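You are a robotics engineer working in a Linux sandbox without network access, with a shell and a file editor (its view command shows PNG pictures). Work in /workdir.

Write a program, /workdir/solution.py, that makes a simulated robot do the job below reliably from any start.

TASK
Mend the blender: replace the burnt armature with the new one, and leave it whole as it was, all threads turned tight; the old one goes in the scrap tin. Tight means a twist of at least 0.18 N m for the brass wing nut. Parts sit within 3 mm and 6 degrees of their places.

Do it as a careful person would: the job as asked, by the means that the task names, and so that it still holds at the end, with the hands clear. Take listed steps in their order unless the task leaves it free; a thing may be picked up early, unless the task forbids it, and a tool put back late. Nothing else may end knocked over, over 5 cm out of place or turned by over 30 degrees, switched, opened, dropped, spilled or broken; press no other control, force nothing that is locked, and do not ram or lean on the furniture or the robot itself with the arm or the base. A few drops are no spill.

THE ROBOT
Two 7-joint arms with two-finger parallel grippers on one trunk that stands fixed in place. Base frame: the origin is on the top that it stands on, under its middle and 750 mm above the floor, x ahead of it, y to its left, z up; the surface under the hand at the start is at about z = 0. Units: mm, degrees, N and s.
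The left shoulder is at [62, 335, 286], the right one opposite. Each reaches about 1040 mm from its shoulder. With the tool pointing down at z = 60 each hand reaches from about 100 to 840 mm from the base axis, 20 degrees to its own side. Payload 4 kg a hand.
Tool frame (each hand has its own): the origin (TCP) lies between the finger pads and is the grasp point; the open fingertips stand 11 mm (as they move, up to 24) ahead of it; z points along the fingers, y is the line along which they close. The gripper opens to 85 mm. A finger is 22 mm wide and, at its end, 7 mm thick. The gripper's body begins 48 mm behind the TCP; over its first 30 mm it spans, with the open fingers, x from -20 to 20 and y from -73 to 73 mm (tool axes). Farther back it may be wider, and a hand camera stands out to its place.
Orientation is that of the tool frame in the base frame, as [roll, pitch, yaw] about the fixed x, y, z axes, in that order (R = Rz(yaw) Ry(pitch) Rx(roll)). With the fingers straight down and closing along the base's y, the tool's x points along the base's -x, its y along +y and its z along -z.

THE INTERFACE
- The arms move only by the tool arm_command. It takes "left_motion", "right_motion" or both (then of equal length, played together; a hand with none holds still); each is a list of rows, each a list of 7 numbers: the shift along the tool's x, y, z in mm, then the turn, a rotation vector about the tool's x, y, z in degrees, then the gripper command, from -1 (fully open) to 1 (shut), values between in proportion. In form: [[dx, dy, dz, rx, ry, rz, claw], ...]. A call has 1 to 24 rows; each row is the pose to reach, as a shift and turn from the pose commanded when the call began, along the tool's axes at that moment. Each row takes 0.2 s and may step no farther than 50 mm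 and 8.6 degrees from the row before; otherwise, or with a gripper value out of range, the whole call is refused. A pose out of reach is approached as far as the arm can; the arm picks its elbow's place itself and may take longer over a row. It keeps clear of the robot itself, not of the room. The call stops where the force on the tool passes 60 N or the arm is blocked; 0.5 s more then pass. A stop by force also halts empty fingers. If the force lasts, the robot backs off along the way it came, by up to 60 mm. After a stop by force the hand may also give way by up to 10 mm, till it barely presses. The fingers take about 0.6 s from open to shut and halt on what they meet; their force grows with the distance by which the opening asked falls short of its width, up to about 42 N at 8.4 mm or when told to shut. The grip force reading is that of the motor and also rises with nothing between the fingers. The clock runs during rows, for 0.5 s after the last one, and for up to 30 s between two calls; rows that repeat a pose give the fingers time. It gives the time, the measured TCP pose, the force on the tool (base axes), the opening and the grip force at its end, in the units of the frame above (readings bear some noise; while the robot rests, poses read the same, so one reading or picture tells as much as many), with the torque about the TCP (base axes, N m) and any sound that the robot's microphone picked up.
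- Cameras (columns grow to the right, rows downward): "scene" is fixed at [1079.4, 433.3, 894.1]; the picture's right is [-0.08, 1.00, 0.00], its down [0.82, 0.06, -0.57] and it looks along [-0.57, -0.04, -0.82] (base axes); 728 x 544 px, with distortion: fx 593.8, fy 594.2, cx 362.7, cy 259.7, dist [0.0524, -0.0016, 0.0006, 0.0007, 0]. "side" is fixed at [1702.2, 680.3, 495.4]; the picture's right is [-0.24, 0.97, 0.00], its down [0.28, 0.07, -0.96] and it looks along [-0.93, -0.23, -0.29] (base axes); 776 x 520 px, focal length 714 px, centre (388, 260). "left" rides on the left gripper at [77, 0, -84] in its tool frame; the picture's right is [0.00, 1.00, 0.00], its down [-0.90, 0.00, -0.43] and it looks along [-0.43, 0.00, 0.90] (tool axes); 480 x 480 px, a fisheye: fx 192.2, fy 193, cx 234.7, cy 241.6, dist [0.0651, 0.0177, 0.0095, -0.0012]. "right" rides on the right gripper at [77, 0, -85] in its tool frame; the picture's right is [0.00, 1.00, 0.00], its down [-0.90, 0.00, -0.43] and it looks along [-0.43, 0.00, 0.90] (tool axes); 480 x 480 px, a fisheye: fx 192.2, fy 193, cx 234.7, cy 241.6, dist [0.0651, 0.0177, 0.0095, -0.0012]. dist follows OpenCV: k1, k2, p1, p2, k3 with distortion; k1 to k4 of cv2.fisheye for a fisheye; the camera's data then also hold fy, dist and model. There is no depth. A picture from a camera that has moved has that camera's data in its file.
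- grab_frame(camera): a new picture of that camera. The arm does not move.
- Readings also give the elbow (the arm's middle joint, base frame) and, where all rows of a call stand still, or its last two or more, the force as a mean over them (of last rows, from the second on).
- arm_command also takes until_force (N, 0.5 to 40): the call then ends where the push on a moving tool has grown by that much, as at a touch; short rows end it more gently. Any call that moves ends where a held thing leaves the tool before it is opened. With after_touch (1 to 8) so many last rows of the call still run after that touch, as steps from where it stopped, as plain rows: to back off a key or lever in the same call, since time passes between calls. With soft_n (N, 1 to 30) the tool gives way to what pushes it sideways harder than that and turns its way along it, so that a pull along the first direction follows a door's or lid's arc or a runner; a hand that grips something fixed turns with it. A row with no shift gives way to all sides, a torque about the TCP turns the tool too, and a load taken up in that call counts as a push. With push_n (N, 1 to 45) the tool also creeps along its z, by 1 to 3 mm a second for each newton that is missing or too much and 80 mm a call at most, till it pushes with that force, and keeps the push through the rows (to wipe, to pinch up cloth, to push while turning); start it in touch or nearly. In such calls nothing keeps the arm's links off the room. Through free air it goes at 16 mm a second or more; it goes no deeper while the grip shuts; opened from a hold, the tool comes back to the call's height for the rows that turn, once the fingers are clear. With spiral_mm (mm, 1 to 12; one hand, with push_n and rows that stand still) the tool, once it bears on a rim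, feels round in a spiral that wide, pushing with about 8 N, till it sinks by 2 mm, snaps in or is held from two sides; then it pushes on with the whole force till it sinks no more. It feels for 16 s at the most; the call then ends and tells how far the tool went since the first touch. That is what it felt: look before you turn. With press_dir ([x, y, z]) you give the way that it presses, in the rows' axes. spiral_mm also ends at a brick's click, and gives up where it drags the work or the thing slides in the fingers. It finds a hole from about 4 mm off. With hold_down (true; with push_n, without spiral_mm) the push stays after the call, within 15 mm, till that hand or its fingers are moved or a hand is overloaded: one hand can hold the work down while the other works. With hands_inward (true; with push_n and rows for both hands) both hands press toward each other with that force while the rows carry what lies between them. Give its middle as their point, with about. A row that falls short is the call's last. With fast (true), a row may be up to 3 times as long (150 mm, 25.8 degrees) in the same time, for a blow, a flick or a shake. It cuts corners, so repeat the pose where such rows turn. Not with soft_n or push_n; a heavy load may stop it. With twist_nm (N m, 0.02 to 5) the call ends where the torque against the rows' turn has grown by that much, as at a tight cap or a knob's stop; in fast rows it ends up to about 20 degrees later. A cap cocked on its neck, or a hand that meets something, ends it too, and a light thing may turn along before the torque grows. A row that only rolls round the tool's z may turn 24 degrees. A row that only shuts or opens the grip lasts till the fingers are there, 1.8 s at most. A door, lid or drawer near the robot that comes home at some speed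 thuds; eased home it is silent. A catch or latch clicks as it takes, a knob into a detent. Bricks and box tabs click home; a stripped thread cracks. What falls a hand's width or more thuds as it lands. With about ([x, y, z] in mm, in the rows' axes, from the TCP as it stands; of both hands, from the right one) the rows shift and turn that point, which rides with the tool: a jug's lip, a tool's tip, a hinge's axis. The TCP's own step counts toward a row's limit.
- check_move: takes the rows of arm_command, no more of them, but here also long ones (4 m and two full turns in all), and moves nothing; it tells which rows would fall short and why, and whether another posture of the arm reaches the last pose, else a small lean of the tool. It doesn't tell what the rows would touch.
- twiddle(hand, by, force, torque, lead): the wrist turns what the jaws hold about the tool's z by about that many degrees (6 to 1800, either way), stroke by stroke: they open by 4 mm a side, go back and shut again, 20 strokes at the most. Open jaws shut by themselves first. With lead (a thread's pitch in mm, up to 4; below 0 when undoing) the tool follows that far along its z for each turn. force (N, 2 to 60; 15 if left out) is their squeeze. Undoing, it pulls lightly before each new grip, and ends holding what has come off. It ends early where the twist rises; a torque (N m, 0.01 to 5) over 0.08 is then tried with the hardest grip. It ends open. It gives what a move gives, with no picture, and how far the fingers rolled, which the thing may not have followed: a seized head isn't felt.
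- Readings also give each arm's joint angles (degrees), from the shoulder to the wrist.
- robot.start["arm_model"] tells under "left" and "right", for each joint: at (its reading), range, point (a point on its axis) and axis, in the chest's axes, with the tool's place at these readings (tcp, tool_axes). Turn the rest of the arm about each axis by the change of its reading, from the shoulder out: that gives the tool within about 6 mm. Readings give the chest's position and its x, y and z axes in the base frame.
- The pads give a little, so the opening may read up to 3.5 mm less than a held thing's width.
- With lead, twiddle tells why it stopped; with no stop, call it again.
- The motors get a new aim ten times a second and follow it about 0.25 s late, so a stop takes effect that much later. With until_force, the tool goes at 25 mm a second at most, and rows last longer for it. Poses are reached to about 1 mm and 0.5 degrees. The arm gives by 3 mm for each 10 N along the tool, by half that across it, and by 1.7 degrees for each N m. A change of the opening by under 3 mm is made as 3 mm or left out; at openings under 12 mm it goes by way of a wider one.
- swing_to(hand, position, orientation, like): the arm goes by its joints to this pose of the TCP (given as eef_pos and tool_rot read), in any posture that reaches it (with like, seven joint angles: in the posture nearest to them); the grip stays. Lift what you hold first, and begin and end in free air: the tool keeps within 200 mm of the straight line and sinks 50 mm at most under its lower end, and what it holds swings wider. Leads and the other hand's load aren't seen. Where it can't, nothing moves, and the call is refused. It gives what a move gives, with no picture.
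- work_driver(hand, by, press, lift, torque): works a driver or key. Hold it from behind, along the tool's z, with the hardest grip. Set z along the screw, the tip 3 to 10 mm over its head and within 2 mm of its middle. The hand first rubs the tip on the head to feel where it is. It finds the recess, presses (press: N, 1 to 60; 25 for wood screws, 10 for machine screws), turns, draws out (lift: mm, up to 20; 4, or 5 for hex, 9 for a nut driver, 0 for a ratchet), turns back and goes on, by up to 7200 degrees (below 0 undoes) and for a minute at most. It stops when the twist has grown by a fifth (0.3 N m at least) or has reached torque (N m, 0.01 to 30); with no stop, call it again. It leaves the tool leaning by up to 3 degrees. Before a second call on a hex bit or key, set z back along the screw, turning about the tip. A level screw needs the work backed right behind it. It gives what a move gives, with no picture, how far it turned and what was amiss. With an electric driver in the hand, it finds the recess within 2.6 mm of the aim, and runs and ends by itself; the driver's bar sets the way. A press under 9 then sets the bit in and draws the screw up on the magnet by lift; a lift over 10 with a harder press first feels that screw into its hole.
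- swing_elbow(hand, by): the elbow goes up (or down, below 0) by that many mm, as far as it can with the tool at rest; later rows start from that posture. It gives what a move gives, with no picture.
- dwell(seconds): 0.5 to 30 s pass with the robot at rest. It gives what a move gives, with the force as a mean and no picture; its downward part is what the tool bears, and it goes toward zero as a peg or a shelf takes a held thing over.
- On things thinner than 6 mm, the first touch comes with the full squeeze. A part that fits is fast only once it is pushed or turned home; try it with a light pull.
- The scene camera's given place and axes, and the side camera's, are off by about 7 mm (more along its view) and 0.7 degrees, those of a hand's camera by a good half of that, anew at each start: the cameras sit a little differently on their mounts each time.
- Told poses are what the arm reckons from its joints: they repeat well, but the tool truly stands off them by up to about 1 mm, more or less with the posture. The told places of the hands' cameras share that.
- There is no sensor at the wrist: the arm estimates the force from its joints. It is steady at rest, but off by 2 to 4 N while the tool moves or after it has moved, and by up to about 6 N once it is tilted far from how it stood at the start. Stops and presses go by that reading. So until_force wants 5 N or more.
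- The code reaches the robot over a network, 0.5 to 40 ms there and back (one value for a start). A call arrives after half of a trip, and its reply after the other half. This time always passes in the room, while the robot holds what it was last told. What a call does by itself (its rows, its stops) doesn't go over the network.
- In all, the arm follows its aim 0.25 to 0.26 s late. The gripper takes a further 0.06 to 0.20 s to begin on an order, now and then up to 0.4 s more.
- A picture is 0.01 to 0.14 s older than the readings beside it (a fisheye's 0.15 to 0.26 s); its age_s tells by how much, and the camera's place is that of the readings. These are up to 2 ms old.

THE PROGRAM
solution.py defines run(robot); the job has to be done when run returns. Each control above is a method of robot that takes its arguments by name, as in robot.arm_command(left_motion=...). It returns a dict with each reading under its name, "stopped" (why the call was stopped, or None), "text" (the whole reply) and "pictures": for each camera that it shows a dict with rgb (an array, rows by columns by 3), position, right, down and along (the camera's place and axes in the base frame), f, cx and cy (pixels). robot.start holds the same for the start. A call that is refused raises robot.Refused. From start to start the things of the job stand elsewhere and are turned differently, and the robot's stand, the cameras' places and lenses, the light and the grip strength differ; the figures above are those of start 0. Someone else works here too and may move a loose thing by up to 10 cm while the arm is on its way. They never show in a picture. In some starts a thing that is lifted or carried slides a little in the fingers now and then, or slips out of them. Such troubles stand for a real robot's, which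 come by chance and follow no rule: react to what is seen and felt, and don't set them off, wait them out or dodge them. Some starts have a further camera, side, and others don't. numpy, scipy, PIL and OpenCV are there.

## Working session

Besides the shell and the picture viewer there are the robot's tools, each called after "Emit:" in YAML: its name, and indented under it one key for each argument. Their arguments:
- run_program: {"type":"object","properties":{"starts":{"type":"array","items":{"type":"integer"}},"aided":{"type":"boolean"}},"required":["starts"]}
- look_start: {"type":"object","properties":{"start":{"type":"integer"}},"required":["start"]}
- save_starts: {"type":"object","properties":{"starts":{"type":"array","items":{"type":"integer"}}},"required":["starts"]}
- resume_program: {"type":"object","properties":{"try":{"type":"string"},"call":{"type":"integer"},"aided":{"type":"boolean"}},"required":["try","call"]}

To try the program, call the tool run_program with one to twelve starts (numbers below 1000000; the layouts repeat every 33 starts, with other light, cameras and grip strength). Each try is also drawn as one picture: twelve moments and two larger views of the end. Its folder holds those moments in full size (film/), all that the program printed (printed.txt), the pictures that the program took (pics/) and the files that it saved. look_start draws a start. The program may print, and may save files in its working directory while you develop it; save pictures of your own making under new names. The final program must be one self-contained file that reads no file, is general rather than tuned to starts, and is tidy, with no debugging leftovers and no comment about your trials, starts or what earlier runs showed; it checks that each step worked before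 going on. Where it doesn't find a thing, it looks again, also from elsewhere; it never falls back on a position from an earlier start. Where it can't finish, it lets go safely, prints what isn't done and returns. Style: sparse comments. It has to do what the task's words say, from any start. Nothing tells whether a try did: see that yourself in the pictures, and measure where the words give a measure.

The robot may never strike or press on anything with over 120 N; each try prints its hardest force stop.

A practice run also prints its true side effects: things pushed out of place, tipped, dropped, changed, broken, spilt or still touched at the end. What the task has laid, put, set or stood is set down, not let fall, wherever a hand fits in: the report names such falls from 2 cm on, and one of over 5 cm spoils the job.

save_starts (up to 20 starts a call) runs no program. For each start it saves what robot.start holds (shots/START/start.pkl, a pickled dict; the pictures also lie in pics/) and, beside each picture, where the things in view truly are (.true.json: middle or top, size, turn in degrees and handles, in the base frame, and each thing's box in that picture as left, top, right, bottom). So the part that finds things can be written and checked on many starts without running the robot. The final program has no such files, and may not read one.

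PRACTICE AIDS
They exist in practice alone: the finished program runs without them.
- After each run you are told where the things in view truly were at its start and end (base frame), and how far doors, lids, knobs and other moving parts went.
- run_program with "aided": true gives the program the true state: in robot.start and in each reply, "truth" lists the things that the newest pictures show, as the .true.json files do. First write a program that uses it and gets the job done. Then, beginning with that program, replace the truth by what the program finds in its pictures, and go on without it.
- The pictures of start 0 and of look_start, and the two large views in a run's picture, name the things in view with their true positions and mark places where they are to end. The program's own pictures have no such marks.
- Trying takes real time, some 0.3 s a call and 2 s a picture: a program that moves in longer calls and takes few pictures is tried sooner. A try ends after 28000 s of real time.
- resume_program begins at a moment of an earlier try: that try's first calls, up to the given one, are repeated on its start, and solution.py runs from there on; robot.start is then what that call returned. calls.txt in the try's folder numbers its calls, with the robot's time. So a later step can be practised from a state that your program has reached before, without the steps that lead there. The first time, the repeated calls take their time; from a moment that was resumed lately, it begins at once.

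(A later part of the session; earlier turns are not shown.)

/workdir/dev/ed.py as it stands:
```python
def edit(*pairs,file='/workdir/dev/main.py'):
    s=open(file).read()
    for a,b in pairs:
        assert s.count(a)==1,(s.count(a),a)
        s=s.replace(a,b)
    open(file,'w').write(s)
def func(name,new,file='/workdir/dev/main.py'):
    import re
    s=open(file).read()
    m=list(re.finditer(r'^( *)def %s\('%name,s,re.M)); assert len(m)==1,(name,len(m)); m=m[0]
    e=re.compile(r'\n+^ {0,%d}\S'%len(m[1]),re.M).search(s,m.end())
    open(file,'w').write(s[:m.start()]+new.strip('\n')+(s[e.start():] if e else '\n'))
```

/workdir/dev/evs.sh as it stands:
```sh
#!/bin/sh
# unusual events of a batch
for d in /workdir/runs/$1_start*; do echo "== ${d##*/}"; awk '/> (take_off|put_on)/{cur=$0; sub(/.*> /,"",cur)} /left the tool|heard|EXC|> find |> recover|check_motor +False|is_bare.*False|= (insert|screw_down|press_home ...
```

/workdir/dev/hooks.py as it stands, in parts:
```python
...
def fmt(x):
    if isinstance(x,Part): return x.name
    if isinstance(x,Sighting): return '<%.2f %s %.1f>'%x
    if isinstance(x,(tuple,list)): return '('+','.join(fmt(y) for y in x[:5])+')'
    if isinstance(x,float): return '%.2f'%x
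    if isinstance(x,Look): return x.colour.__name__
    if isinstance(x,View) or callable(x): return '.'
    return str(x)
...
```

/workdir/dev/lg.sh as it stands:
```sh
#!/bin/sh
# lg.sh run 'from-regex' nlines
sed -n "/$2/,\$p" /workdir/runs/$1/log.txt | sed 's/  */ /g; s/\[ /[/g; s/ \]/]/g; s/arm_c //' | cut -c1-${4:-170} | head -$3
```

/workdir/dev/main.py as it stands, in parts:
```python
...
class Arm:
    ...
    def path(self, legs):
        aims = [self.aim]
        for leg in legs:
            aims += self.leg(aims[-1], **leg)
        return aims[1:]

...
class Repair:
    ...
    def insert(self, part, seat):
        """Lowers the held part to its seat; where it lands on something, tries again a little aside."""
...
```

Emit:
run_program:
  starts: [17,22,24,25,30,100,103,104,108,109,110,111]
  aided: true

```text
start 17: the program ran to its end; ended at 972 s after 528 calls; force stops 0; side effects: none; picture: runs/022_start17/film.png
truly, at the start (base frame, mm): new armature middle [563.0, 306.0, 78.0], turned 29.0 degrees; cream cooling fan middle [595.0, 494.0, 106.0], turned 45.0 degrees; top bracket middle [595.0, 494.0, 108.0], turned 45.0 degrees; red water slinger middle [595.0, 494.0, 138.0], turned 45.0 degrees; black jar coupler middle [595.0, 494.0, 155.0], turned 45.0 degrees; brass wing nut middle [571.0, 470.0, 132.0], turned 45.0 degrees; brass wing nut middle [619.0, 518.0, 132.0], turned 45.0 degrees; burnt armature middle [595.0, 494.0, 90.0], turned 45.0 degrees; mixer tray top [771.0, 657.0, 4.0], turned 45.0 degrees; blender leaflet middle [400.0, 659.0, 133.0], turned 34.0 degrees; blender motor frame middle [595.0, 494.0, 69.0], turned 45.0 degrees
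truly, at the end (base frame, mm): new armature middle [595.0, 494.0, 90.0], turned 30.0 degrees; cream cooling fan middle [595.0, 495.0, 106.0], turned 50.0 degrees; top bracket middle [595.0, 494.0, 108.0], turned 45.0 degrees; red water slinger middle [595.0, 495.0, 138.0], turned 54.0 degrees; black jar coupler middle [596.0, 495.0, 155.0], turned 45.0 degrees; brass wing nut middle [571.0, 470.0, 132.0], turned 49.0 degrees; brass wing nut middle [619.0, 518.0, 132.0], turned 51.0 degrees; burnt armature middle [752.0, 652.0, 52.0], turned 34.0 degrees; mixer tray top [770.0, 657.0, 4.0], turned 46.0 degrees; blender motor frame middle [595.0, 494.0, 69.0], turned 45.0 degrees; blender leaflet middle [400.0, 659.0, 133.0], turned 34.0 degrees; wooden armature block middle [562.0, 306.0, 12.0], turned 29.0 degrees; scrap tin middle [770.0, 657.0, 40.0], turned 46.0 degrees
The blender is mended.

start 22: the program ran to its end; ended at 993 s after 532 calls; force stops 0; side effects: none; picture: runs/022_start22/film.png
truly, at the start (base frame, mm): new armature middle [481.0, 320.0, 78.0], turned 38.0 degrees; cream cooling fan middle [595.0, 494.0, 106.0], turned 45.0 degrees; top bracket middle [595.0, 494.0, 108.0], turned 45.0 degrees; red water slinger middle [595.0, 494.0, 138.0], turned 45.0 degrees; black jar coupler middle [595.0, 494.0, 155.0], turned 45.0 degrees; brass wing nut middle [571.0, 470.0, 132.0], turned 45.0 degrees; brass wing nut middle [619.0, 518.0, 132.0], turned 45.0 degrees; burnt armature middle [595.0, 494.0, 90.0], turned 45.0 degrees; mixer tray top [771.0, 657.0, 4.0], turned 45.0 degrees; wooden armature block middle [481.0, 320.0, 12.0], turned 38.0 degrees; blender leaflet middle [398.0, 723.0, 133.0], turned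 25.0 degrees; blender motor frame middle [595.0, 494.0, 69.0], turned 45.0 degrees
truly, at the end (base frame, mm): new armature middle [595.0, 494.0, 90.0], turned 37.0 degrees; cream cooling fan middle [596.0, 495.0, 106.0], turned 45.0 degrees; top bracket middle [595.0, 494.0, 108.0], turned 45.0 degrees; red water slinger middle [595.0, 494.0, 138.0], turned 45.0 degrees; black jar coupler middle [596.0, 495.0, 155.0], turned 45.0 degrees; brass wing nut middle [571.0, 470.0, 132.0], turned 51.0 degrees; brass wing nut middle [619.0, 518.0, 132.0], turned 45.0 degrees; burnt armature middle [747.0, 655.0, 54.0], turned 56.0 degrees; mixer tray top [768.0, 657.0, 4.0], turned 46.0 degrees; blender motor frame middle [595.0, 494.0, 69.0], turned 45.0 degrees; wooden armature block middle [481.0, 320.0, 12.0], turned 38.0 degrees; scrap tin middle [768.0, 657.0, 40.0], turned 46.0 degrees; blender leaflet middle [398.0, 723.0, 133.0], turned 25.0 degrees
The blender is mended.

start 24: the program ran to its end; ended at 1053 s after 541 calls; force stops 0; side effects: none; picture: runs/022_start24/film.png
truly, at the start (base frame, mm): new armature middle [327.0, 400.0, 78.0], turned 73.0 degrees; cream cooling fan middle [595.0, 494.0, 106.0], turned 45.0 degrees; top bracket middle [595.0, 494.0, 108.0], turned 45.0 degrees; red water slinger middle [595.0, 494.0, 138.0], turned 45.0 degrees; black jar coupler middle [595.0, 494.0, 155.0], turned 45.0 degrees; brass wing nut middle [571.0, 470.0, 132.0], turned 45.0 degrees; brass wing nut middle [619.0, 518.0, 132.0], turned 45.0 degrees; burnt armature middle [595.0, 494.0, 90.0], turned 45.0 degrees; mixer tray top [771.0, 657.0, 4.0], turned 45.0 degrees; blender leaflet middle [495.0, 697.0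, 133.0], turned 47.0 degrees; blender motor frame middle [595.0, 494.0, 69.0], turned 45.0 degrees; wooden armature block middle [327.0, 400.0, 12.0], turned 73.0 degrees
truly, at the end (base frame, mm): new armature middle [595.0, 495.0, 90.0], turned 76.0 degrees; cream cooling fan middle [595.0, 495.0, 106.0], turned 38.0 degrees; top bracket middle [595.0, 495.0, 108.0], turned 44.0 degrees; red water slinger middle [595.0, 495.0, 138.0], turned 48.0 degrees; black jar coupler middle [596.0, 495.0, 155.0], turned 45.0 degrees; brass wing nut middle [571.0, 471.0, 132.0], turned 53.0 degrees; brass wing nut middle [619.0, 519.0, 132.0], turned 55.0 degrees; burnt armature middle [753.0, 654.0, 52.0], turned 59.0 degrees; mixer tray top [771.0, 657.0, 4.0], turned 45.0 degrees; blender motor frame middle [595.0, 495.0, 69.0], turned 45.0 degrees; blender leaflet middle [495.0, 697.0, 133.0], turned 47.0 degrees; scrap tin middle [771.0, 657.0, 40.0], turned 45.0 degrees; wooden armature block middle [326.0, 400.0, 12.0], turned 73.0 degrees
The blender is mended.

start 25: the program ran to its end; ended at 987 s after 528 calls; force stops 0; side effects: none; picture: runs/022_start25/film.png
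truly, at the start (base frame, mm): new armature middle [499.0, 313.0, 78.0], turned 16.0 degrees; cream cooling fan middle [595.0, 494.0, 106.0], turned 45.0 degrees; top bracket middle [595.0, 494.0, 108.0], turned 45.0 degrees; red water slinger middle [595.0, 494.0, 138.0], turned 45.0 degrees; black jar coupler middle [595.0, 494.0, 155.0], turned 45.0 degrees; brass wing nut middle [571.0, 470.0, 132.0], turned 45.0 degrees; brass wing nut middle [619.0, 518.0, 132.0], turned 45.0 degrees; burnt armature middle [595.0, 494.0, 90.0], turned 45.0 degrees; mixer tray top [771.0, 657.0, 4.0], turned 45.0 degrees; blender motor frame middle [595.0, 494.0, 69.0], turned 45.0 degrees; wooden armature block middle [499.0, 313.0, 12.0], turned 16.0 degrees
truly, at the end (base frame, mm): new armature middle [595.0, 495.0, 90.0], turned 14.0 degrees; cream cooling fan middle [595.0, 494.0, 106.0], turned 38.0 degrees; top bracket middle [595.0, 495.0, 108.0], turned 45.0 degrees; red water slinger middle [595.0, 495.0, 138.0], turned 45.0 degrees; black jar coupler middle [596.0, 495.0, 155.0], turned 44.0 degrees; brass wing nut middle [571.0, 470.0, 132.0], turned 58.0 degrees; brass wing nut middle [619.0, 519.0, 132.0], turned 48.0 degrees; burnt armature middle [759.0, 652.0, 50.0], turned 59.0 degrees; mixer tray top [771.0, 657.0, 4.0], turned 45.0 degrees; blender motor frame middle [595.0, 495.0, 69.0], turned 45.0 degrees; wooden armature block middle [499.0, 313.0, 12.0], turned 16.0 degrees; scrap tin middle [771.0, 657.0, 40.0], turned 45.0 degrees; blender leaflet middle [435.0, 818.0, 133.0], turned 29.0 degrees
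The blender is mended.

start 30: the program ran to its end; ended at 1143 s after 613 calls; force stops 0; side effects: none; picture: runs/022_start30/film.png
truly, at the start (base frame, mm): new armature middle [437.0, 368.0, 78.0], turned 72.0 degrees; cream cooling fan middle [595.0, 494.0, 106.0], turned 45.0 degrees; top bracket middle [595.0, 494.0, 108.0], turned 45.0 degrees; red water slinger middle [595.0, 494.0, 138.0], turned 45.0 degrees; black jar coupler middle [595.0, 494.0, 155.0], turned 45.0 degrees; brass wing nut middle [571.0, 470.0, 132.0], turned 45.0 degrees; brass wing nut middle [619.0, 518.0, 132.0], turned 45.0 degrees; burnt armature middle [595.0, 494.0, 90.0], turned 45.0 degrees; mixer tray top [771.0, 657.0, 4.0], turned 45.0 degrees; blender leaflet middle [443.0, 661.0, 133.0], turned 51.0 degrees; blender motor frame middle [595.0, 494.0, 69.0], turned 45.0 degrees; wooden armature block middle [437.0, 368.0, 12.0], turned 72.0 degrees
truly, at the end (base frame, mm): new armature middle [595.0, 495.0, 90.0], turned 77.0 degrees; cream cooling fan middle [595.0, 494.0, 106.0], turned 41.0 degrees; top bracket middle [595.0, 495.0, 108.0], turned 45.0 degrees; red water slinger middle [595.0, 495.0, 138.0], turned 59.0 degrees; black jar coupler middle [595.0, 495.0, 155.0], turned 45.0 degrees; brass wing nut middle [571.0, 471.0, 132.0], turned 51.0 degrees; brass wing nut middle [619.0, 519.0, 132.0], turned 52.0 degrees; burnt armature middle [748.0, 657.0, 55.0], turned 37.0 degrees; mixer tray top [771.0, 657.0, 4.0], turned 45.0 degrees; blender motor frame middle [595.0, 495.0, 69.0], turned 45.0 degrees; blender leaflet middle [443.0, 661.0, 133.0], turned 51.0 degrees; wooden armature block middle [437.0, 367.0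, 12.0], turned 72.0 degrees; scrap tin middle [771.0, 657.0, 40.0], turned 45.0 degrees
The blender is mended.

start 100: the program ran to its end; ended at 1053 s after 574 calls; force stops 0; side effects: none; picture: runs/022_start100/film.png
truly, at the start (base frame, mm): new armature middle [322.0, 375.0, 78.0], turned 33.0 degrees; cream cooling fan middle [595.0, 494.0, 106.0], turned 45.0 degrees; top bracket middle [595.0, 494.0, 108.0], turned 45.0 degrees; red water slinger middle [595.0, 494.0, 138.0], turned 45.0 degrees; black jar coupler middle [595.0, 494.0, 155.0], turned 45.0 degrees; brass wing nut middle [571.0, 470.0, 132.0], turned 45.0 degrees; brass wing nut middle [619.0, 518.0, 132.0], turned 45.0 degrees; burnt armature middle [595.0, 494.0, 90.0], turned 45.0 degrees; mixer tray top [771.0, 657.0, 4.0], turned 45.0 degrees; blender leaflet middle [417.0, 726.0, 133.0], turned 42.0 degrees; blender motor frame middle [595.0, 494.0, 69.0], turned 45.0 degrees; wooden armature block middle [322.0, 375.0, 12.0], turned 33.0 degrees
truly, at the end (base frame, mm): new armature middle [595.0, 495.0, 90.0], turned 33.0 degrees; cream cooling fan middle [595.0, 495.0, 106.0], turned 38.0 degrees; top bracket middle [594.0, 495.0, 108.0], turned 45.0 degrees; red water slinger middle [639.0, 382.0, 5.0], turned -22.0 degrees; black jar coupler middle [500.0, 560.0, 12.0], turned 135.0 degrees; brass wing nut middle [571.0, 470.0, 132.0], turned 51.0 degrees; brass wing nut middle [619.0, 519.0, 132.0], turned 48.0 degrees; burnt armature middle [748.0, 658.0, 53.0], turned 61.0 degrees; mixer tray top [767.0, 657.0, 4.0], turned 44.0 degrees; blender motor frame middle [595.0, 495.0, 69.0], turned 45.0 degrees; scrap tin middle [767.0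, 657.0, 40.0], turned 44.0 degrees; wooden armature block middle [322.0, 375.0, 12.0], turned 33.0 degrees
Stopped: the water slinger could not be picked up. Not done: fit the water slinger; fit the jar coupler.

start 103: the program ran to its end; ended at 977 s after 533 calls; force stops 0; side effects: none; picture: runs/022_start103/film.png
truly, at the start (base frame, mm): new armature middle [455.0, 280.0, 78.0], turned 85.0 degrees; cream cooling fan middle [595.0, 494.0, 106.0], turned 45.0 degrees; top bracket middle [595.0, 494.0, 108.0], turned 45.0 degrees; red water slinger middle [595.0, 494.0, 138.0], turned 45.0 degrees; black jar coupler middle [595.0, 494.0, 155.0], turned 45.0 degrees; brass wing nut middle [571.0, 470.0, 132.0], turned 45.0 degrees; brass wing nut middle [619.0, 518.0, 132.0], turned 45.0 degrees; burnt armature middle [595.0, 494.0, 90.0], turned 45.0 degrees; mixer tray top [771.0, 657.0, 4.0], turned 45.0 degrees; wooden armature block middle [455.0, 280.0, 12.0], turned 85.0 degrees; blender leaflet middle [525.0, 721.0, 133.0], turned 37.0 degrees; blender motor frame middle [595.0, 494.0, 69.0], turned 45.0 degrees
truly, at the end (base frame, mm): new armature middle [595.0, 495.0, 90.0], turned 84.0 degrees; cream cooling fan middle [595.0, 495.0, 106.0], turned 50.0 degrees; top bracket middle [595.0, 494.0, 108.0], turned 45.0 degrees; red water slinger middle [595.0, 495.0, 138.0], turned 45.0 degrees; black jar coupler middle [595.0, 495.0, 155.0], turned 45.0 degrees; brass wing nut middle [571.0, 470.0, 132.0], turned 45.0 degrees; brass wing nut middle [619.0, 518.0, 132.0], turned 53.0 degrees; burnt armature middle [748.0, 658.0, 53.0], turned 66.0 degrees; mixer tray top [768.0, 657.0, 4.0], turned 44.0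 degrees; blender motor frame middle [595.0, 494.0, 69.0], turned 45.0 degrees; blender leaflet middle [525.0, 721.0, 133.0], turned 37.0 degrees; scrap tin middle [768.0, 657.0, 40.0], turned 44.0 degrees; wooden armature block middle [455.0, 280.0, 12.0], turned 85.0 degrees
The blender is mended.

start 104: the program ran to its end; ended at 988 s after 522 calls; force stops 0; side effects: none; picture: runs/022_start104/film.png
truly, at the start (base frame, mm): new armature middle [370.0, 333.0, 78.0], turned 63.0 degrees; cream cooling fan middle [595.0, 494.0, 106.0], turned 45.0 degrees; top bracket middle [595.0, 494.0, 108.0], turned 45.0 degrees; red water slinger middle [595.0, 494.0, 138.0], turned 45.0 degrees; black jar coupler middle [595.0, 494.0, 155.0], turned 45.0 degrees; brass wing nut middle [571.0, 470.0, 132.0], turned 45.0 degrees; brass wing nut middle [619.0, 518.0, 132.0], turned 45.0 degrees; burnt armature middle [595.0, 494.0, 90.0], turned 45.0 degrees; mixer tray top [771.0, 657.0, 4.0], turned 45.0 degrees; wooden armature block middle [370.0, 333.0, 12.0], turned 63.0 degrees; blender motor frame middle [595.0, 494.0, 69.0], turned 45.0 degrees; blender leaflet middle [434.0, 728.0, 133.0], turned 46.0 degrees
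truly, at the end (base frame, mm): new armature middle [595.0, 495.0, 90.0], turned 63.0 degrees; cream cooling fan middle [594.0, 495.0, 106.0], turned 45.0 degrees; top bracket middle [594.0, 495.0, 108.0], turned 45.0 degrees; red water slinger middle [594.0, 495.0, 138.0], turned 45.0 degrees; black jar coupler middle [595.0, 495.0, 155.0], turned 45.0 degrees; brass wing nut middle [570.0, 470.0, 132.0], turned 56.0 degrees; brass wing nut middle [618.0, 519.0, 132.0], turned 51.0 degrees; burnt armature middle [748.0, 661.0, 53.0], turned 63.0 degrees; mixer tray top [767.0, 658.0, 4.0], turned 43.0 degrees; blender motor frame middle [594.0, 494.0, 69.0], turned 45.0 degrees; blender leaflet middle [434.0, 728.0, 133.0], turned 46.0 degrees; scrap tin middle [767.0, 658.0, 40.0], turned 43.0 degrees; wooden armature block middle [369.0, 333.0, 12.0], turned 63.0 degrees
The blender is mended.

start 108: the program ran to its end; ended at 1047 s after 555 calls; force stops 0; side effects: none; picture: runs/022_start108/film.png
truly, at the start (base frame, mm): new armature middle [459.0, 257.0, 78.0], turned 31.0 degrees; cream cooling fan middle [595.0, 494.0, 106.0], turned 45.0 degrees; top bracket middle [595.0, 494.0, 108.0], turned 45.0 degrees; red water slinger middle [595.0, 494.0, 138.0], turned 45.0 degrees; black jar coupler middle [595.0, 494.0, 155.0], turned 45.0 degrees; brass wing nut middle [571.0, 470.0, 132.0], turned 45.0 degrees; brass wing nut middle [619.0, 518.0, 132.0], turned 45.0 degrees; burnt armature middle [595.0, 494.0, 90.0], turned 45.0 degrees; mixer tray top [771.0, 657.0, 4.0], turned 45.0 degrees; blender leaflet middle [465.0, 698.0, 133.0], turned 55.0 degrees; blender motor frame middle [595.0, 494.0, 69.0], turned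 45.0 degrees; wooden armature block middle [459.0, 257.0, 12.0], turned 31.0 degrees
truly, at the end (base frame, mm): new armature middle [595.0, 494.0, 90.0], turned 32.0 degrees; cream cooling fan middle [595.0, 494.0, 106.0], turned 45.0 degrees; top bracket middle [594.0, 495.0, 108.0], turned 45.0 degrees; red water slinger middle [595.0, 494.0, 138.0], turned 44.0 degrees; black jar coupler middle [595.0, 495.0, 155.0], turned 47.0 degrees; brass wing nut middle [571.0, 470.0, 132.0], turned 55.0 degrees; brass wing nut middle [619.0, 518.0, 132.0], turned 53.0 degrees; burnt armature middle [747.0, 658.0, 53.0], turned 66.0 degrees; mixer tray top [767.0, 658.0, 4.0], turned 45.0 degrees; blender motor frame middle [595.0, 494.0, 69.0], turned 45.0 degrees; blender leaflet middle [465.0, 698.0, 133.0], turned 55.0 degrees; scrap tin middle [767.0, 658.0, 40.0], turned 45.0 degrees; wooden armature block middle [458.0, 257.0, 12.0], turned 31.0 degrees
The blender is mended.

start 109: the program ran to its end; ended at 987 s after 530 calls; force stops 0; side effects: none; picture: runs/022_start109/film.png
truly, at the start (base frame, mm): new armature middle [471.0, 243.0, 78.0], turned 60.0 degrees; cream cooling fan middle [595.0, 494.0, 106.0], turned 45.0 degrees; top bracket middle [595.0, 494.0, 108.0], turned 45.0 degrees; red water slinger middle [595.0, 494.0, 138.0], turned 45.0 degrees; black jar coupler middle [595.0, 494.0, 155.0], turned 45.0 degrees; brass wing nut middle [571.0, 470.0, 132.0], turned 45.0 degrees; brass wing nut middle [619.0, 518.0, 132.0], turned 45.0 degrees; burnt armature middle [595.0, 494.0, 90.0], turned 45.0 degrees; mixer tray top [771.0, 657.0, 4.0], turned 45.0 degrees; wooden armature block middle [471.0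, 243.0, 12.0], turned 60.0 degrees; blender leaflet middle [430.0, 780.0, 133.0], turned 52.0 degrees
truly, at the end (base frame, mm): new armature middle [595.0, 495.0, 90.0], turned 59.0 degrees; cream cooling fan middle [595.0, 495.0, 106.0], turned 45.0 degrees; top bracket middle [595.0, 495.0, 108.0], turned 45.0 degrees; red water slinger middle [595.0, 495.0, 138.0], turned 47.0 degrees; black jar coupler middle [596.0, 495.0, 155.0], turned 45.0 degrees; brass wing nut middle [571.0, 470.0, 132.0], turned 54.0 degrees; brass wing nut middle [619.0, 518.0, 132.0], turned 57.0 degrees; burnt armature middle [748.0, 655.0, 54.0], turned 44.0 degrees; mixer tray top [770.0, 656.0, 4.0], turned 46.0 degrees; blender motor frame middle [595.0, 494.0, 69.0], turned 45.0 degrees; scrap tin middle [770.0, 656.0, 40.0], turned 46.0 degrees; blender leaflet middle [430.0, 780.0, 133.0], turned 52.0 degrees; wooden armature block middle [470.0, 243.0, 12.0], turned 60.0 degrees
The blender is mended.

start 110: the program ran to its end; ended at 978 s after 527 calls; force stops 0; side effects: none; picture: runs/022_start110/film.png
truly, at the start (base frame, mm): new armature middle [414.0, 367.0, 78.0], turned 25.0 degrees; cream cooling fan middle [595.0, 494.0, 106.0], turned 45.0 degrees; top bracket middle [595.0, 494.0, 108.0], turned 45.0 degrees; red water slinger middle [595.0, 494.0, 138.0], turned 45.0 degrees; black jar coupler middle [595.0, 494.0, 155.0], turned 45.0 degrees; brass wing nut middle [571.0, 470.0, 132.0], turned 45.0 degrees; brass wing nut middle [619.0, 518.0, 132.0], turned 45.0 degrees; burnt armature middle [595.0, 494.0, 90.0], turned 45.0 degrees; mixer tray top [771.0, 657.0, 4.0], turned 45.0 degrees; blender leaflet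 middle [431.0, 683.0, 133.0], turned 49.0 degrees; wooden armature block middle [414.0, 367.0, 12.0], turned 25.0 degrees; blender motor frame middle [595.0, 494.0, 69.0], turned 45.0 degrees
truly, at the end (base frame, mm): new armature middle [595.0, 495.0, 90.0], turned 26.0 degrees; cream cooling fan middle [595.0, 495.0, 106.0], turned 46.0 degrees; top bracket middle [595.0, 495.0, 108.0], turned 45.0 degrees; red water slinger middle [595.0, 495.0, 138.0], turned 45.0 degrees; black jar coupler middle [596.0, 495.0, 155.0], turned 45.0 degrees; brass wing nut middle [571.0, 470.0, 132.0], turned 52.0 degrees; brass wing nut middle [619.0, 518.0, 132.0], turned 52.0 degrees; burnt armature middle [751.0, 661.0, 51.0], turned 63.0 degrees; mixer tray top [766.0, 658.0, 4.0], turned 44.0 degrees; blender motor frame middle [595.0, 494.0, 69.0], turned 45.0 degrees; blender leaflet middle [431.0, 683.0, 133.0], turned 49.0 degrees; scrap tin middle [766.0, 658.0, 40.0], turned 44.0 degrees; wooden armature block middle [413.0, 367.0, 12.0], turned 25.0 degrees
The blender is mended.

start 111: the program ran to its end; ended at 971 s after 529 calls; force stops 0; side effects: none; picture: runs/022_start111/film.png
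truly, at the start (base frame, mm): new armature middle [425.0, 360.0, 78.0], turned 69.0 degrees; cream cooling fan middle [595.0, 494.0, 106.0], turned 45.0 degrees; top bracket middle [595.0, 494.0, 108.0], turned 45.0 degrees; red water slinger middle [595.0, 494.0, 138.0], turned 45.0 degrees; black jar coupler middle [595.0, 494.0, 155.0], turned 45.0 degrees; brass wing nut middle [571.0, 470.0, 132.0], turned 45.0 degrees; brass wing nut middle [619.0, 518.0, 132.0], turned 45.0 degrees; burnt armature middle [595.0, 494.0, 90.0], turned 45.0 degrees; mixer tray top [771.0, 657.0, 4.0], turned 45.0 degrees; blender leaflet middle [434.0, 691.0, 133.0], turned 30.0 degrees; wooden armature block middle [425.0, 360.0, 12.0], turned 69.0 degrees; blender motor frame middle [595.0, 494.0, 69.0], turned 45.0 degrees
truly, at the end (base frame, mm): new armature middle [595.0, 495.0, 90.0], turned 69.0 degrees; cream cooling fan middle [595.0, 494.0, 106.0], turned 45.0 degrees; top bracket middle [595.0, 494.0, 108.0], turned 45.0 degrees; red water slinger middle [595.0, 494.0, 138.0], turned 45.0 degrees; black jar coupler middle [595.0, 495.0, 155.0], turned 45.0 degrees; brass wing nut middle [571.0, 470.0, 132.0], turned 49.0 degrees; brass wing nut middle [619.0, 518.0, 132.0], turned 47.0 degrees; burnt armature middle [748.0, 657.0, 53.0], turned 62.0 degrees; mixer tray top [767.0, 657.0, 4.0], turned 45.0 degrees; blender motor frame middle [595.0, 494.0, 69.0], turned 45.0 degrees; blender leaflet middle [434.0, 691.0, 133.0], turned 30.0 degrees; scrap tin middle [767.0, 657.0, 40.0], turned 45.0 degrees; wooden armature block middle [425.0, 360.0, 12.0], turned 69.0 degrees
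The blender is mended.
```

```bash
cd /workdir && dev/evs.sh 022 12
```

```text
== 022_start100
  (take_off water slinger) 100.7 . #65 arm_c [655. 395.5 69.3] y-225  w 25.2 g0 STOP !! ['stopped in row 4 (left hand): the held thing left the to
  (take_off water slinger) 100.7 EXC park Slipped('a part has slipped out of the fingers')
  (take_off water slinger) 108.8 > find water slinger
  (put_on water slinger)1048.6 EXC pick Stuck('the water slinger could not be picked up')
  (put_on water slinger)1048.6 EXC put_on Stuck('the water slinger could not be picked up')
== 022_start103
== 022_start104
== 022_start108
  (put_on water slinger) 936.1 > find water slinger
== 022_start109
== 022_start110
== 022_start111
== 022_start17
== 022_start22
== 022_start24
  (take_off top bracket) 439.4 . #219 arm_c [594.1 495.2 193.8] y-135  w 22.5 g0 STOP !! ['stopped in row 9 (left hand): the held thing left the
  (take_off top bracket) 439.4 EXC lift_off Slipped('a part has slipped out of the fingers')
== 022_start25
== 022_start30
  (put_on second wing nut) 596.6 > find second wing nut
  (put_on second wing nut) 656.3 > find second wing nut
  (put_on water slinger)1035.3 > find water slinger
```

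```bash
cd /workdir && dev/lg.sh 022_start100 'put_on water slinger' 60
```

```text
 958.0 > put_on water slinger
 958.0 > pick water slinger
 958.0 = plan_grip water slinger (-224.57,[0. -0. 0.])
 959.3 . #508 [570.1 471.6 200.] y-154 F [-0.8 0. -0.2] Tz -0.07 w 42.4 g0 
 963.0 . #509 [640.9 385.2 60.8] y-224 F [-0.2 1.3 1.6] Tz 0.07 w 42.4 g0 
 963.9 . #510 swing [640.7 384.4 60.2] y-224 F [0.2 1.1 2.8] Tz 0.01 w 42.0 g0 
 964.8 . #511 [641. 384.1 60.6] y-225 F [0.5 0.7 2.3] Tz 0.02 w 42.4 g0 
 964.8 . pic 55
 964.8 = locate scarlet [641. 384.5 0.] 12 0.25 <0.90 [640.8 384.2 0.] 0.0>
 965.8 . #513 [639.7 384.8 60.3] y-225 F [1.3 -0.2 1.4] Tz -0.09 w 42.0 g0 
 967.9 . #514 [639.5 384.9 25.3] y-225 F [-1. -1.7 2.6] Tz -0.03 w 42.0 g0 
 968.8 . #515 [639.5 384.9 25.4] y-225 F [-1.1 -1.7 2.8] Tz -0.03 w 26.0 g2 
 971.3 . #516 [639.5 385.4 60.5] y-225 F [1.2 0. 1.9] Tz -0.11 w 41.6 g0 
 971.3 = plan_grip water slinger (-224.57,[0. -0. 0.])
 972.0 . #517 [639.6 385.4 60.5] y-225 F [1.1 0. 1.9] Tz -0.11 w 41.6 g0 
 975.9 . #518 [640.5 383.7 60.4] y-225 F [-0.9 -0.8 1.6] Tz -0.03 w 41.6 g0 
 976.8 . #519 [640.4 383.9 60.3] y-225 F [-0.8 -0.7 1.6] Tz -0.02 w 41.6 g0 
 976.8 . pic 56
 976.8 = locate scarlet [640.8 384.2 0.] 12 0.25 <0.90 [640.2 384. 0.] 0.0>
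 977.7 . #521 [640.2 384.9 61.3] y-225 F [-0.5 -0.1 1.6] Tz -0.02 w 41.6 g0 
 979.9 . #522 [639.3 384.7 25.9] y-225 F [1. -0.9 2.2] Tz 0.03 w 41.6 g0 
 980.8 . #523 [639.3 384.7 25.9] y-225 F [1. -1. 2.2] Tz 0.02 w 26.0 g0 
 982.4 . #524 [639.7 385. 61.2] y-225 F [-1.4 1.1 1.] Tz -0.08 w 41.6 g0 
 982.4 = plan_grip water slinger (-224.57,[0. -0. 0.])
 983.1 . #525 [639.6 385.1 60.9] y-225 F [-1.4 1.2 1.] Tz -0.07 w 41.6 g0 
 986.3 . #526 [640.2 384.1 61.] y-225 F [0.3 0.8 3.] Tz -0.09 w 41.6 g0 
 987.2 . #527 [640.1 384.1 61.] y-225 F [0.1 0.8 2.7] Tz -0.1 w 42.0 g0 
 987.2 . pic 57
 987.2 = locate scarlet [640.2 384. 0.] 12 0.25 <0.90 [640.2 383.8 0.] 0.0>
 988.1 . #529 [639.9 385. 60.9] y-225 F [-1.2 0.5 1.9] Tz -0.09 w 42.0 g0 
 990.3 . #530 [639.5 384.9 25.7] y-225 F [0.6 -0.1 2.3] Tz 0.03 w 41.6 g0 
 991.4 . #531 [639.5 384.8 25.8] y-225 F [0.6 0. 2.3] Tz 0.03 w 26.0 g0 
 992.9 . #532 [639.2 384.9 61.4] y-225 F [0.8 0. 1.] Tz -0.14 w 42.0 g0 
 992.9 = plan_grip water slinger (-224.57,[0. -0. 0.])
 993.6 . #533 [639.4 384.5 61.2] y-225 F [1.7 -0.6 0.9] Tz -0.07 w 42.0 g0 
 996.7 . #534 [640. 384.1 60.7] y-225 F [-0.9 -0.1 2.2] Tz -0.04 w 42.0 g0 
 997.6 . #535 [639.9 383.7 61.] y-225 F [-1.1 -0.2 1.4] Tz -0.04 w 42.0 g0 
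 997.6 . pic 58
 997.6 = locate scarlet [640.2 383.8 0.] 12 0.25 <0.90 [640.2 383.8 0.] 0.0>
 998.6 . #537 [639.6 384.6 61.] y-225 F [-0.7 -0.1 1.5] Tz 0.05 w 42.0 g0 
1000.8 . #538 [639.7 384.3 25.7] y-225 F [0.5 0.3 4.] Tz -0.01 w 42.0 g0 
1001.7 . #539 [639.7 384.4 25.8] y-225 F [0.5 0.4 4.] Tz -0.02 w 26.0 g0 
1003.9 . #540 [639.3 385. 60.1] y-225 F [0.1 -0.5 0.6] Tz -0.03 w 42.0 g0 
1003.9 = plan_grip water slinger (-224.57,[0. -0. 0.])
1004.6 . #541 [639.3 385. 60.3] y-225 F [0.1 -0.5 0.6] Tz -0.03 w 42.0 g0 
1007.8 . #542 [640.1 384.1 60.] y-225 F [-0.5 0.9 2.2] Tz -0.08 w 42.0 g0 
1008.7 . #543 [640.1 383.8 60.] y-225 F [-0.7 0.7 2.] Tz -0.07 w 42.0 g0 
1008.7 . pic 59
1008.7 = locate scarlet [640.2 383.8 0.] 12 0.25 <0.90 [640.2 383.5 0.] 0.0>
1009.6 . #545 [638.8 384.5 60.] y-225 F [0. -0.2 0.1] Tz -0.07 w 42.0 g0 
1011.8 . #546 [639.1 384.2 25.1] y-225 F [0.3 0.3 3.7] Tz 0.06 w 42.0 g0 
1012.7 . #547 [639.1 384.3 25.1] y-225 F [0.3 0.2 3.6] Tz 0.06 w 26.0 g0 
1014.2 . #548 [639.4 384.4 60.6] y-225 F [0.2 0.2 0.4] Tz -0.06 w 42.0 g0 
1014.2 = plan_grip water slinger (-224.57,[0. -0. 0.])
1014.9 . #549 [639.3 384.6 59.7] y-225 F [0.5 0.6 0.1] Tz -0.01 w 42.0 g0 
1018.8 . #550 [640.3 383.5 60.6] y-225 F [0.6 1. 3.6] Tz 0.09 w 42.0 g0 
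1019.7 . #551 [640.3 383.5 60.6] y-225 F [0.6 1.1 3.5] Tz 0.09 w 42.0 g0 
1019.7 . pic 60
1019.7 = locate scarlet [640.2 383.5 0.] 12 0.25 <0.90 [639.8 383.2 0.] 0.0>
1020.7 . #553 [638.9 384.3 61.4] y-225 F [1.1 0.4 1.8] Tz 0.01 w 42.0 g0 
```

```bash
cd /workdir && dev/lg.sh 022_start100 'take_off water slinger' 28 140; echo; dev/lg.sh 022_start24 'take_off top bracket' 32 140
```

```text
 81.4 > take_off water slinger
 81.4 > lift_off water slinger
 82.3 . #53 [499.7 560.6 60.6] y-45 F [0.7 0.4 1.5] Tz -0.03 w 42.4 g0 
 86.8 . #54 [594.7 495.5 199.4] y-134 F [0.5 -0.3 1.1] Tz -0.06 w 42.4 g0 
 87.6 . #55 swing [594.4 495.9 199.5] y-134 F [1.5 -0.5 1.3] Tz -0.05 w 42.4 g0 
 88.5 . #56 [594.4 495.9 199.6] y-134 F [1.5 -0.5 1.2] Tz -0.05 w 42.4 g0 
 88.5 . pic 13
 88.5 = check_motor True
 91.1 . #58 [594.4 495.9 158.2] y-134 F [0.7 -1.5 2.8] Tz -0.02 w 42.4 g0 
 92.2 . #59 [594.4 495.7 158.2] y-134 F [0.6 -1.5 3.] Tz -0.03 w 27.9 g17 
 93.9 . #60 [594.4 495.2 200.] y-134 F [1.5 -0.8 1.] Tz -0.07 w 27.9 g17 
 93.9 = lift_off True
 93.9 > park water slinger
 93.9 = free_spot water slinger (((-134.57,[0. 0. 0.]),(-134.57,[0. 0. 0.])),((-224.57,[0. 0. 0.]),(-224.57,[0. 0. 0.])),((-44.57,[0. 0. 0.]
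 97.2 . #61 [654.2 395.7 200.1] y-224 F [-0.4 1.4 3.1] Tz 0.01 w 27.9 g18 
 98.2 . #62 [654.2 395.7 200.4] y-224 F [-0.4 1.4 3.1] Tz 0.01 w 27.9 g18 
 98.2 . pic 14
 98.2 = is_bare [654.5 395.7 0.] 14 True
 99.7 . #64 [654.7 396.1 85.7] y-224 F [0.4 -0.5 2.5] Tz -0.12 w 27.9 g18 
 100.7 . #65 [655. 395.5 69.3] y-225 F [-0.5 0.5 2.4] Tz -0.06 w 25.2 g0 STOP !! ['stopped in row 4 (left hand): the held thing left the too
 100.7 EXC park Slipped('a part has slipped out of the fingers')
 100.7 > retrieve water slinger
 102.5 . #66 [655. 395.7 69.4] y-224 F [-0.9 0.3 2.5] Tz -0.06 w 42.4 g0 
 107.2 . #67 [593.8 496.1 260.] y-134 F [1. 0.8 2.5] Tz -0.03 w 42.4 g0 
 107.9 . #68 swing [594.5 495.1 260.] y-134 F [-0.6 0.4 1.] Tz 0.07 w 42.4 g0 
 108.8 . #69 [594.3 495.3 259.7] y-134 F [-0.6 0.4 1.1] Tz 0.07 w 42.4 g0 
 108.8 . pic 15
 108.8 = check_motor True

 426.6 > take_off top bracket
 426.6 > lift_off top bracket
 427.7 . #212 [514. 319.7 61.5] y-113 F [-0.8 0.5 0.2] Tz -0.09 w 42.0 g0 
 431.2 . #213 [593.6 494.9 200.] y-135 F [-1.1 0.3 1.] Tz 0.04 w 42.0 g0 
 432.0 . #214 swing [593.8 494.7 199.6] y-135 F [0.1 0.5 0.] Tz -0.05 w 42.0 g0 
 432.9 . #215 [593.6 495. 199.8] y-135 F [0. 0.2 0.1] Tz -0.06 w 42.0 g0 
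 432.9 . pic 26
 432.9 = check_motor True
 436.1 . #217 [594.2 494.4 140.] y-135 F [-1.7 0.5 1.4] Tz 0.2 w 42.0 g0 
 437.4 . #218 [594.3 494.4 140.2] y-135 F [-1.4 0.3 1.5] Tz 0.19 w 26.0 g19 
 439.4 . #219 [594.1 495.2 193.8] y-135 F [-1.7 -0.1 -0.4] Tz -0.02 w 22.5 g0 STOP !! ['stopped in row 9 (left hand): the held thing left th
 439.4 EXC lift_off Slipped('a part has slipped out of the fingers')
 439.4 > retrieve top bracket
 441.1 . #220 [594. 495.2 193.7] y-135 F [-1.7 -0.2 -0.4] Tz -0.02 w 42.4 g0 
 441.1 > lift_off top bracket
 441.9 . #221 [594. 495.2 193.7] y-135 F [-1.6 -0.1 -0.4] Tz -0.02 w 42.4 g0 
 443.0 . #222 [594.1 495.1 199.9] y-135 F [-1.1 0.3 -0.7] Tz 0.05 w 42.4 g0 
 443.8 . #223 swing [593.8 495.6 200.] y-135 F [-1.2 -0.1 0.1] Tz 0.03 w 42.4 g0 
 444.7 . #224 [594. 495.2 199.8] y-135 F [-1.1 -0.1 0.] Tz 0.04 w 42.4 g0 
 444.7 . pic 27
 444.7 = check_motor True
 447.9 . #226 [593.9 494.9 140.] y-135 F [0.2 -0.1 2.1] Tz 0.24 w 42.4 g0 
 448.8 . #227 [594. 494.9 140.1] y-135 F [0.2 -0.1 2.2] Tz 0.26 w 26.0 g19 
 451.9 . #228 [593.7 494.7 228.] y-135 F [-1.2 1.2 -0.7] Tz 0.05 w 26.0 g19 
 451.9 = lift_off True
 451.9 = retrieve True
 451.9 > park top bracket
 451.9 = free_spot top bracket (((224.72,[0. 0. 0.]),(224.72,[0. 0. 0.])),((134.72,[0. 0. 0.]),(134.72,[0. 0. 0.])),((314.72,[0. 0. 0.]),(31
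 455.1 . #229 [418.7 315.7 228.1] y-135 F [-0.9 1.4 0.] Tz 0.07 w 26.0 g19 
 456.0 . #230 [419. 315.7 228.1] y-135 F [-0.8 1.3 0.] Tz 0.07 w 26.0 g19 
 456.0 . pic 28
 456.0 = is_bare [419.1 314.9 0.] 45 True
```

```bash
cd /workdir && for d in runs/01[5-9]_start* runs/020_start* runs/022_start*; do [ -f $d/log.txt ] && awk -v d=${d##*/} '/> (take_off|put_on)/{cur=$0; sub(/.*> /,"",cur)} /> park/{p=1} /> (put_on|take_off|press_home|lay_down)/{p=0} /= touch/{ if(p && ($NF>1.5)) print d,cur,"touch",$NF} /left the tool/{l=$0; gsub(/ +/," ",l); print d,cur,"OUT",substr(l,1,50)}' $d/log.txt; done | grep -v '^019'
```

```text
017_start17 take_off cooling fan OUT  427.2 . #231 arm_c [374.1 385.1 206.1] y-135 F [-
017_start22 take_off first wing nut OUT  287.7 . #163 arm_c [571.5 472.5 161. ] y-167 F [-
017_start24 put_on top bracket OUT  578.2 . #308 arm_c [418.1 310.1 169. ] y-135 F [-
017_start25 put_on second wing nut touch 1.90
017_start25 put_on first wing nut OUT  786.4 . #431 arm_c [581.4 431.4 200. ] y-158 F [ 
020_start100 put_on new armature touch 7.80
020_start100 put_on water slinger OUT 1089.6 . #579 arm_c [495.9 544.9 149.6] y-45 F [-0
020_start104 take_off water slinger OUT  102.6 . #66 arm_c [449.5 494. 45.1] y-224 F [ 0.1
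020_start17 put_on first wing nut OUT  756.3 . #408 arm_c [474.6 416.7 155.2] y-248 F [-
020_start25 take_off first wing nut OUT  243.2 . #136 arm_c [549.3 625.2 46.2] y-202 F [ 0
022_start100 take_off water slinger OUT  100.7 . #65 arm_c [655. 395.5 69.3] y-225 F [-0.5
022_start24 take_off top bracket OUT  439.4 . #219 arm_c [594.1 495.2 193.8] y-135 F [-
```

```bash
cd /workdir && dev/lg.sh 022_start30 'put_on second wing nut' 400 130 | grep -v -E '\. (#|pic)' | head -40;  dev/lg.sh 022_start108 'put_on water' 400 130 | grep -v -E '\. (#|pic)' | head -20
```

```text
 590.4 > put_on second wing nut
 590.4 > pick second wing nut
 590.4 ? check every row is in reach
 590.4 = plan_grip second wing nut (202.65,[7.5 -14.1 0.])
 596.6 = locate brass [629.6 634.7 0.] 12 0.25 <0.86 [630.1 635. 0.] 47.0>
 596.6 > stand_up second wing nut
 596.6 > find second wing nut
 602.8 = search ((.,3.50,360,(([[0. 6.6 0.]
 [0. 6.6 8.]
 [-1.7 6.4 0.]
 [-1.7 6.4 8.]
 [-3.3 5.7 0.]
 [-3.3 5.7 8.]
 [-4.7 4.7 0.]
 [-4.7 4.7 8.]
 [-5.7 3.3 0.]
 [-5.7 3.3 8.]
 [-6.4 1.7 0.]
 [-6.4 1.7 8.]
 [-6.6 0. 0.]
 [-6.6 0. 8.]
 [-6.4 -1.7 0.]
 [-6.4 -1.7 8.]
 [-5.7 -3.3 0.]
 [-5.7 -3.3 8.]
 [-4.7 -4.7 0.]
 [-4.7 -4.7 8.]
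 [-3.3 -5.7 0.]
 [-3.3 -5.7 8.]
 [-1.7 -6.4 0.]
 [-1.7 -6.4 8.]
 [-0. -6.6 0.]
 [-0. -6.6 8.]
 [1.7 -6.4 0.]
 [1.7 -6.4 8.]
 [3.3 -5.7 0.]
 [3.3 -5.7 8.]
 [4.7 -4.7 0.]
 [4.7 -4.7 8.]
 [5.7 -3.3 0.]
 929.3 > put_on water slinger
 929.3 > pick water slinger
 929.3 = plan_grip water slinger (-225.37,[0. -0. 0.])
 936.1 = locate scarlet [490.4 399.5 0.] 12 0.25 <0.00 [476.4 385.5 0.] 0.0>
 936.1 > stand_up water slinger
 936.1 > find water slinger
 943.0 = search ((.,3.50,360,(([[0. 14. 0.]
 [0. 14. 10.]
 [-3.6 13.5 0.]
 [-3.6 13.5 10.]
 [-7. 12.1 0.]
 [-7. 12.1 10.]
 [-9.9 9.9 0.]
 [-9.9 9.9 10.]
 [-12.1 7. 0.]
 [-12.1 7. 10.]
 [-13.5 3.6 0.]
 [-13.5 3.6 10.]
 [-14. 0. 0.]
 [-14. 0. 10.]
```

```bash
cd /workdir && python - <<'E'
import sys; sys.path.insert(0,'dev')
from ed import edit
edit(("""    if isinstance(x,(tuple,list)): return""","""    if isinstance(x,Look): return x.colour.__name__
    if isinstance(x,(tuple,list)): return"""),("""    if isinstance(x,Look): return x.colour.__name__
    if isinstance(x,View)""","""    if isinstance(x,View)"""),file='dev/hooks.py')
E
for d in runs/017_start* runs/020_start* runs/022_start*; do awk -v d=${d##*/} 'BEGIN{printf "%s ",d} /> (take_off|put_on)/{cur=$NF} /> park/{p=1} /> (put_on|take_off|press_home|lay_down)/{p=0} /= touch/{ if(p) printf "%s ",$NF} /> insert/{i=1} /STOP/{ if(i){ l=$0; sub(/\].*/,"",l); n=split(l,a,/[ \[]+/); if(a[n]=="") n--; printf "%s:%s ",substr(cur,1,1),a[n]; i=0}} END{print ""}' $d/log.txt; done | sed 's/0 / /g'
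```

```text
017_start17 -0.8 -0.1 0.3 -0.3 0.2 
017_start18 0.3 -0.2 0.1 -0.2 0.0 0.3 a:145.5 b:140.6 n:163.5 n:163.2 s:168.1 c:177. 
017_start19 -0.4 -0.5 0.1 0.4 0.4 -0.3 a:182.2 b:140.2 n:150.8 n:161.6 s:167.7 c:179.2 
017_start2 -0.1 -0.5 0.4 0.7 -0.1 0.4 b:140.2 n:162.6 n:150.8 s:167.5 c:181.2 
017_start21 -0.1 0.2 0.3 0.1 0.0 -0.5 a:145.1 b:157.3 n:162.2 n:162.6 s:167.6 c:179.6 
017_start22 -0.8 0.2 
017_start23 -0.5 -0.1 0.2 0.2 -0.6 -0.2 a:144.7 f:139.3 b:157.4 n:150.4 n:162.1 s:180.5 c:181.1 
017_start24 0.1 -0.1 0.1 0.4 -0.2 -0.1 f:139.3 
017_start25 -0.5 0.0 -0.0 -1.2 0.6 -0.1 a:181.6 f:139. b:139.8 1.9 n:161.8 
017_start26 -0.4 0.0 0.3 -0.1 -0.7 -0.4 f:139.6 b:157.5 n:149.9 n:161.3 s:179.7 c:180.7 
017_start27 -0.1 -0.3 -0.2 -0.1 0.0 0.1 f:139.3 b:140. n:162.4 n:162.9 s:167.6 c:180.1 
017_start28 -0.5 0.2 -1.1 1.3 0.2 -0.3 b:156.9 n:161.9 n:161.7 s:167. c:178.5 
020_start10 0.2 -0.1 0.4 0.8 -0.1 -0.4 a:155.8 7.8 a:145.1 f:139.5 b:157.4 n:162.6 n:163.8 
020_start101 -1.7 -0.5 -0.1 0.5 -0.6 0.0 a:181.8 f:139. b:156.9 n:150.4 0.51 n:150.7 s:158. c:177.4 
020_start102 -0.7 -0.5 0.3 0.3 -0.5 0.0 a:181.8 f:139.1 b:157.4 n:163.5 n:150.3 s:158.9 c:178.6 
020_start103 -0.2 -0.3 0.0 0.1 0.4 -0.2 
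020_start104 -0.6 
020_start105 -0.2 -0.5 0.1 0.0 0.3 0.1 a:181.5 b:156.9 n:161.2 n:162.6 s:159.1 c:181.2 
020_start106 -0.3 -0.3 0.2 1.1 -0.5 0.4 a:181.7 f:138.9 b:139.8 n:163.1 n:162.2 s:167.5 c:181.3 
020_start107 -0.7 -0.3 0.0 0.2 -0.2 0.2 a:182.1 f:139.4 b:139.4 n:150.4 n:161.7 s:167.9 c:170.2 
020_start17 -0.6 -0.3 0.3 -0.2 0.1 0.0 a:181.7 b:156.7 n:162.2 
020_start22 -0.4 -0.2 -0.6 -1.6 -0.5 -0.9 a:182.3 f:139.6 n:150.2 n:150.7 s:168. c:179. 
020_start24 -3.2 -0.1 0.3 0.4 -0.1 0.0 a:181.7 b:157.1 n:162.7 n:161.9 s:167.5 c:175. 
020_start25 -0.4 -0.1 0.0 -0.4 -0.6 a:181.5 f:138.9 b:156.7 n:150. n:161.3 s:158.9 c:177. 
022_start10 -0.2 0.6 0.6 -0.2 -0.4 a:182.1 f:139.4 b:139.8 n:156.8 n:163. 
022_start103 -0.3 -0.6 0.2 -0.6 -0.3 0.7 a:181.9 f:139.5 b:157. n:150.9 n:156.3 s:167.6 c:180.4 
022_start104 -0.3 -0.6 0.4 0.3 -0.2 -0.2 a:181.7 f:139.2 b:139.9 n:150.7 n:150.7 s:167.6 c:175.7 
022_start108 -0.5 -0.3 1.3 0.8 -0.6 -0.3 a:182.4 b:157.6 n:161.9 n:162.7 s:159.2 c:180.2 
022_start109 -0.5 -0.6 0.3 -0.1 -0.4 0.1 a:182. f:139.2 b:157.4 n:162.2 n:156.2 s:158.1 c:176. 
022_start11 0.0 -0.2 0.3 -0.1 -0.5 0.0 a:181.7 f:139.2 b:157.1 n:150.4 n:156.8 s:167.8 c:177.9 
022_start111 -0.5 -0.5 -0.1 -0.1 0.5 -0.3 a:145.1 f:138.9 b:156.9 n:161.2 n:162.2 s:158.2 c:177.8 
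022_start17 -0.4 0.0 0.6 -0.3 0.4 -0.6 a:181.6 f:139.2 b:157. n:150.4 n:161.9 s:167.4 c:175.7 
022_start22 -0.6 0.3 -1.2 -1.1 -0.6 -0.1 a:182.4 f:139.6 b:157.7 n:162.2 n:156.2 s:167.8 c:178.7 
022_start24 0.3 -0.6 0.0 0.0 0.1 -0.6 a:181.8 f:139. b:143.7 n:161.5 n:163.1 s:167.5 c:175.8 
022_start25 -0.2 -0.5 -0.2 0.3 -0.5 0.1 a:181.4 f:138.8 b:156.8 n:161.6 n:156. s:158.7 c:174.2 
022_start3 0.0 -0.6 0.2 0.4 0.6 0.0 a:181.5 f:138.9 b:156.7 n:163.1 n:163.2 s:157.9 c:177.8 
```

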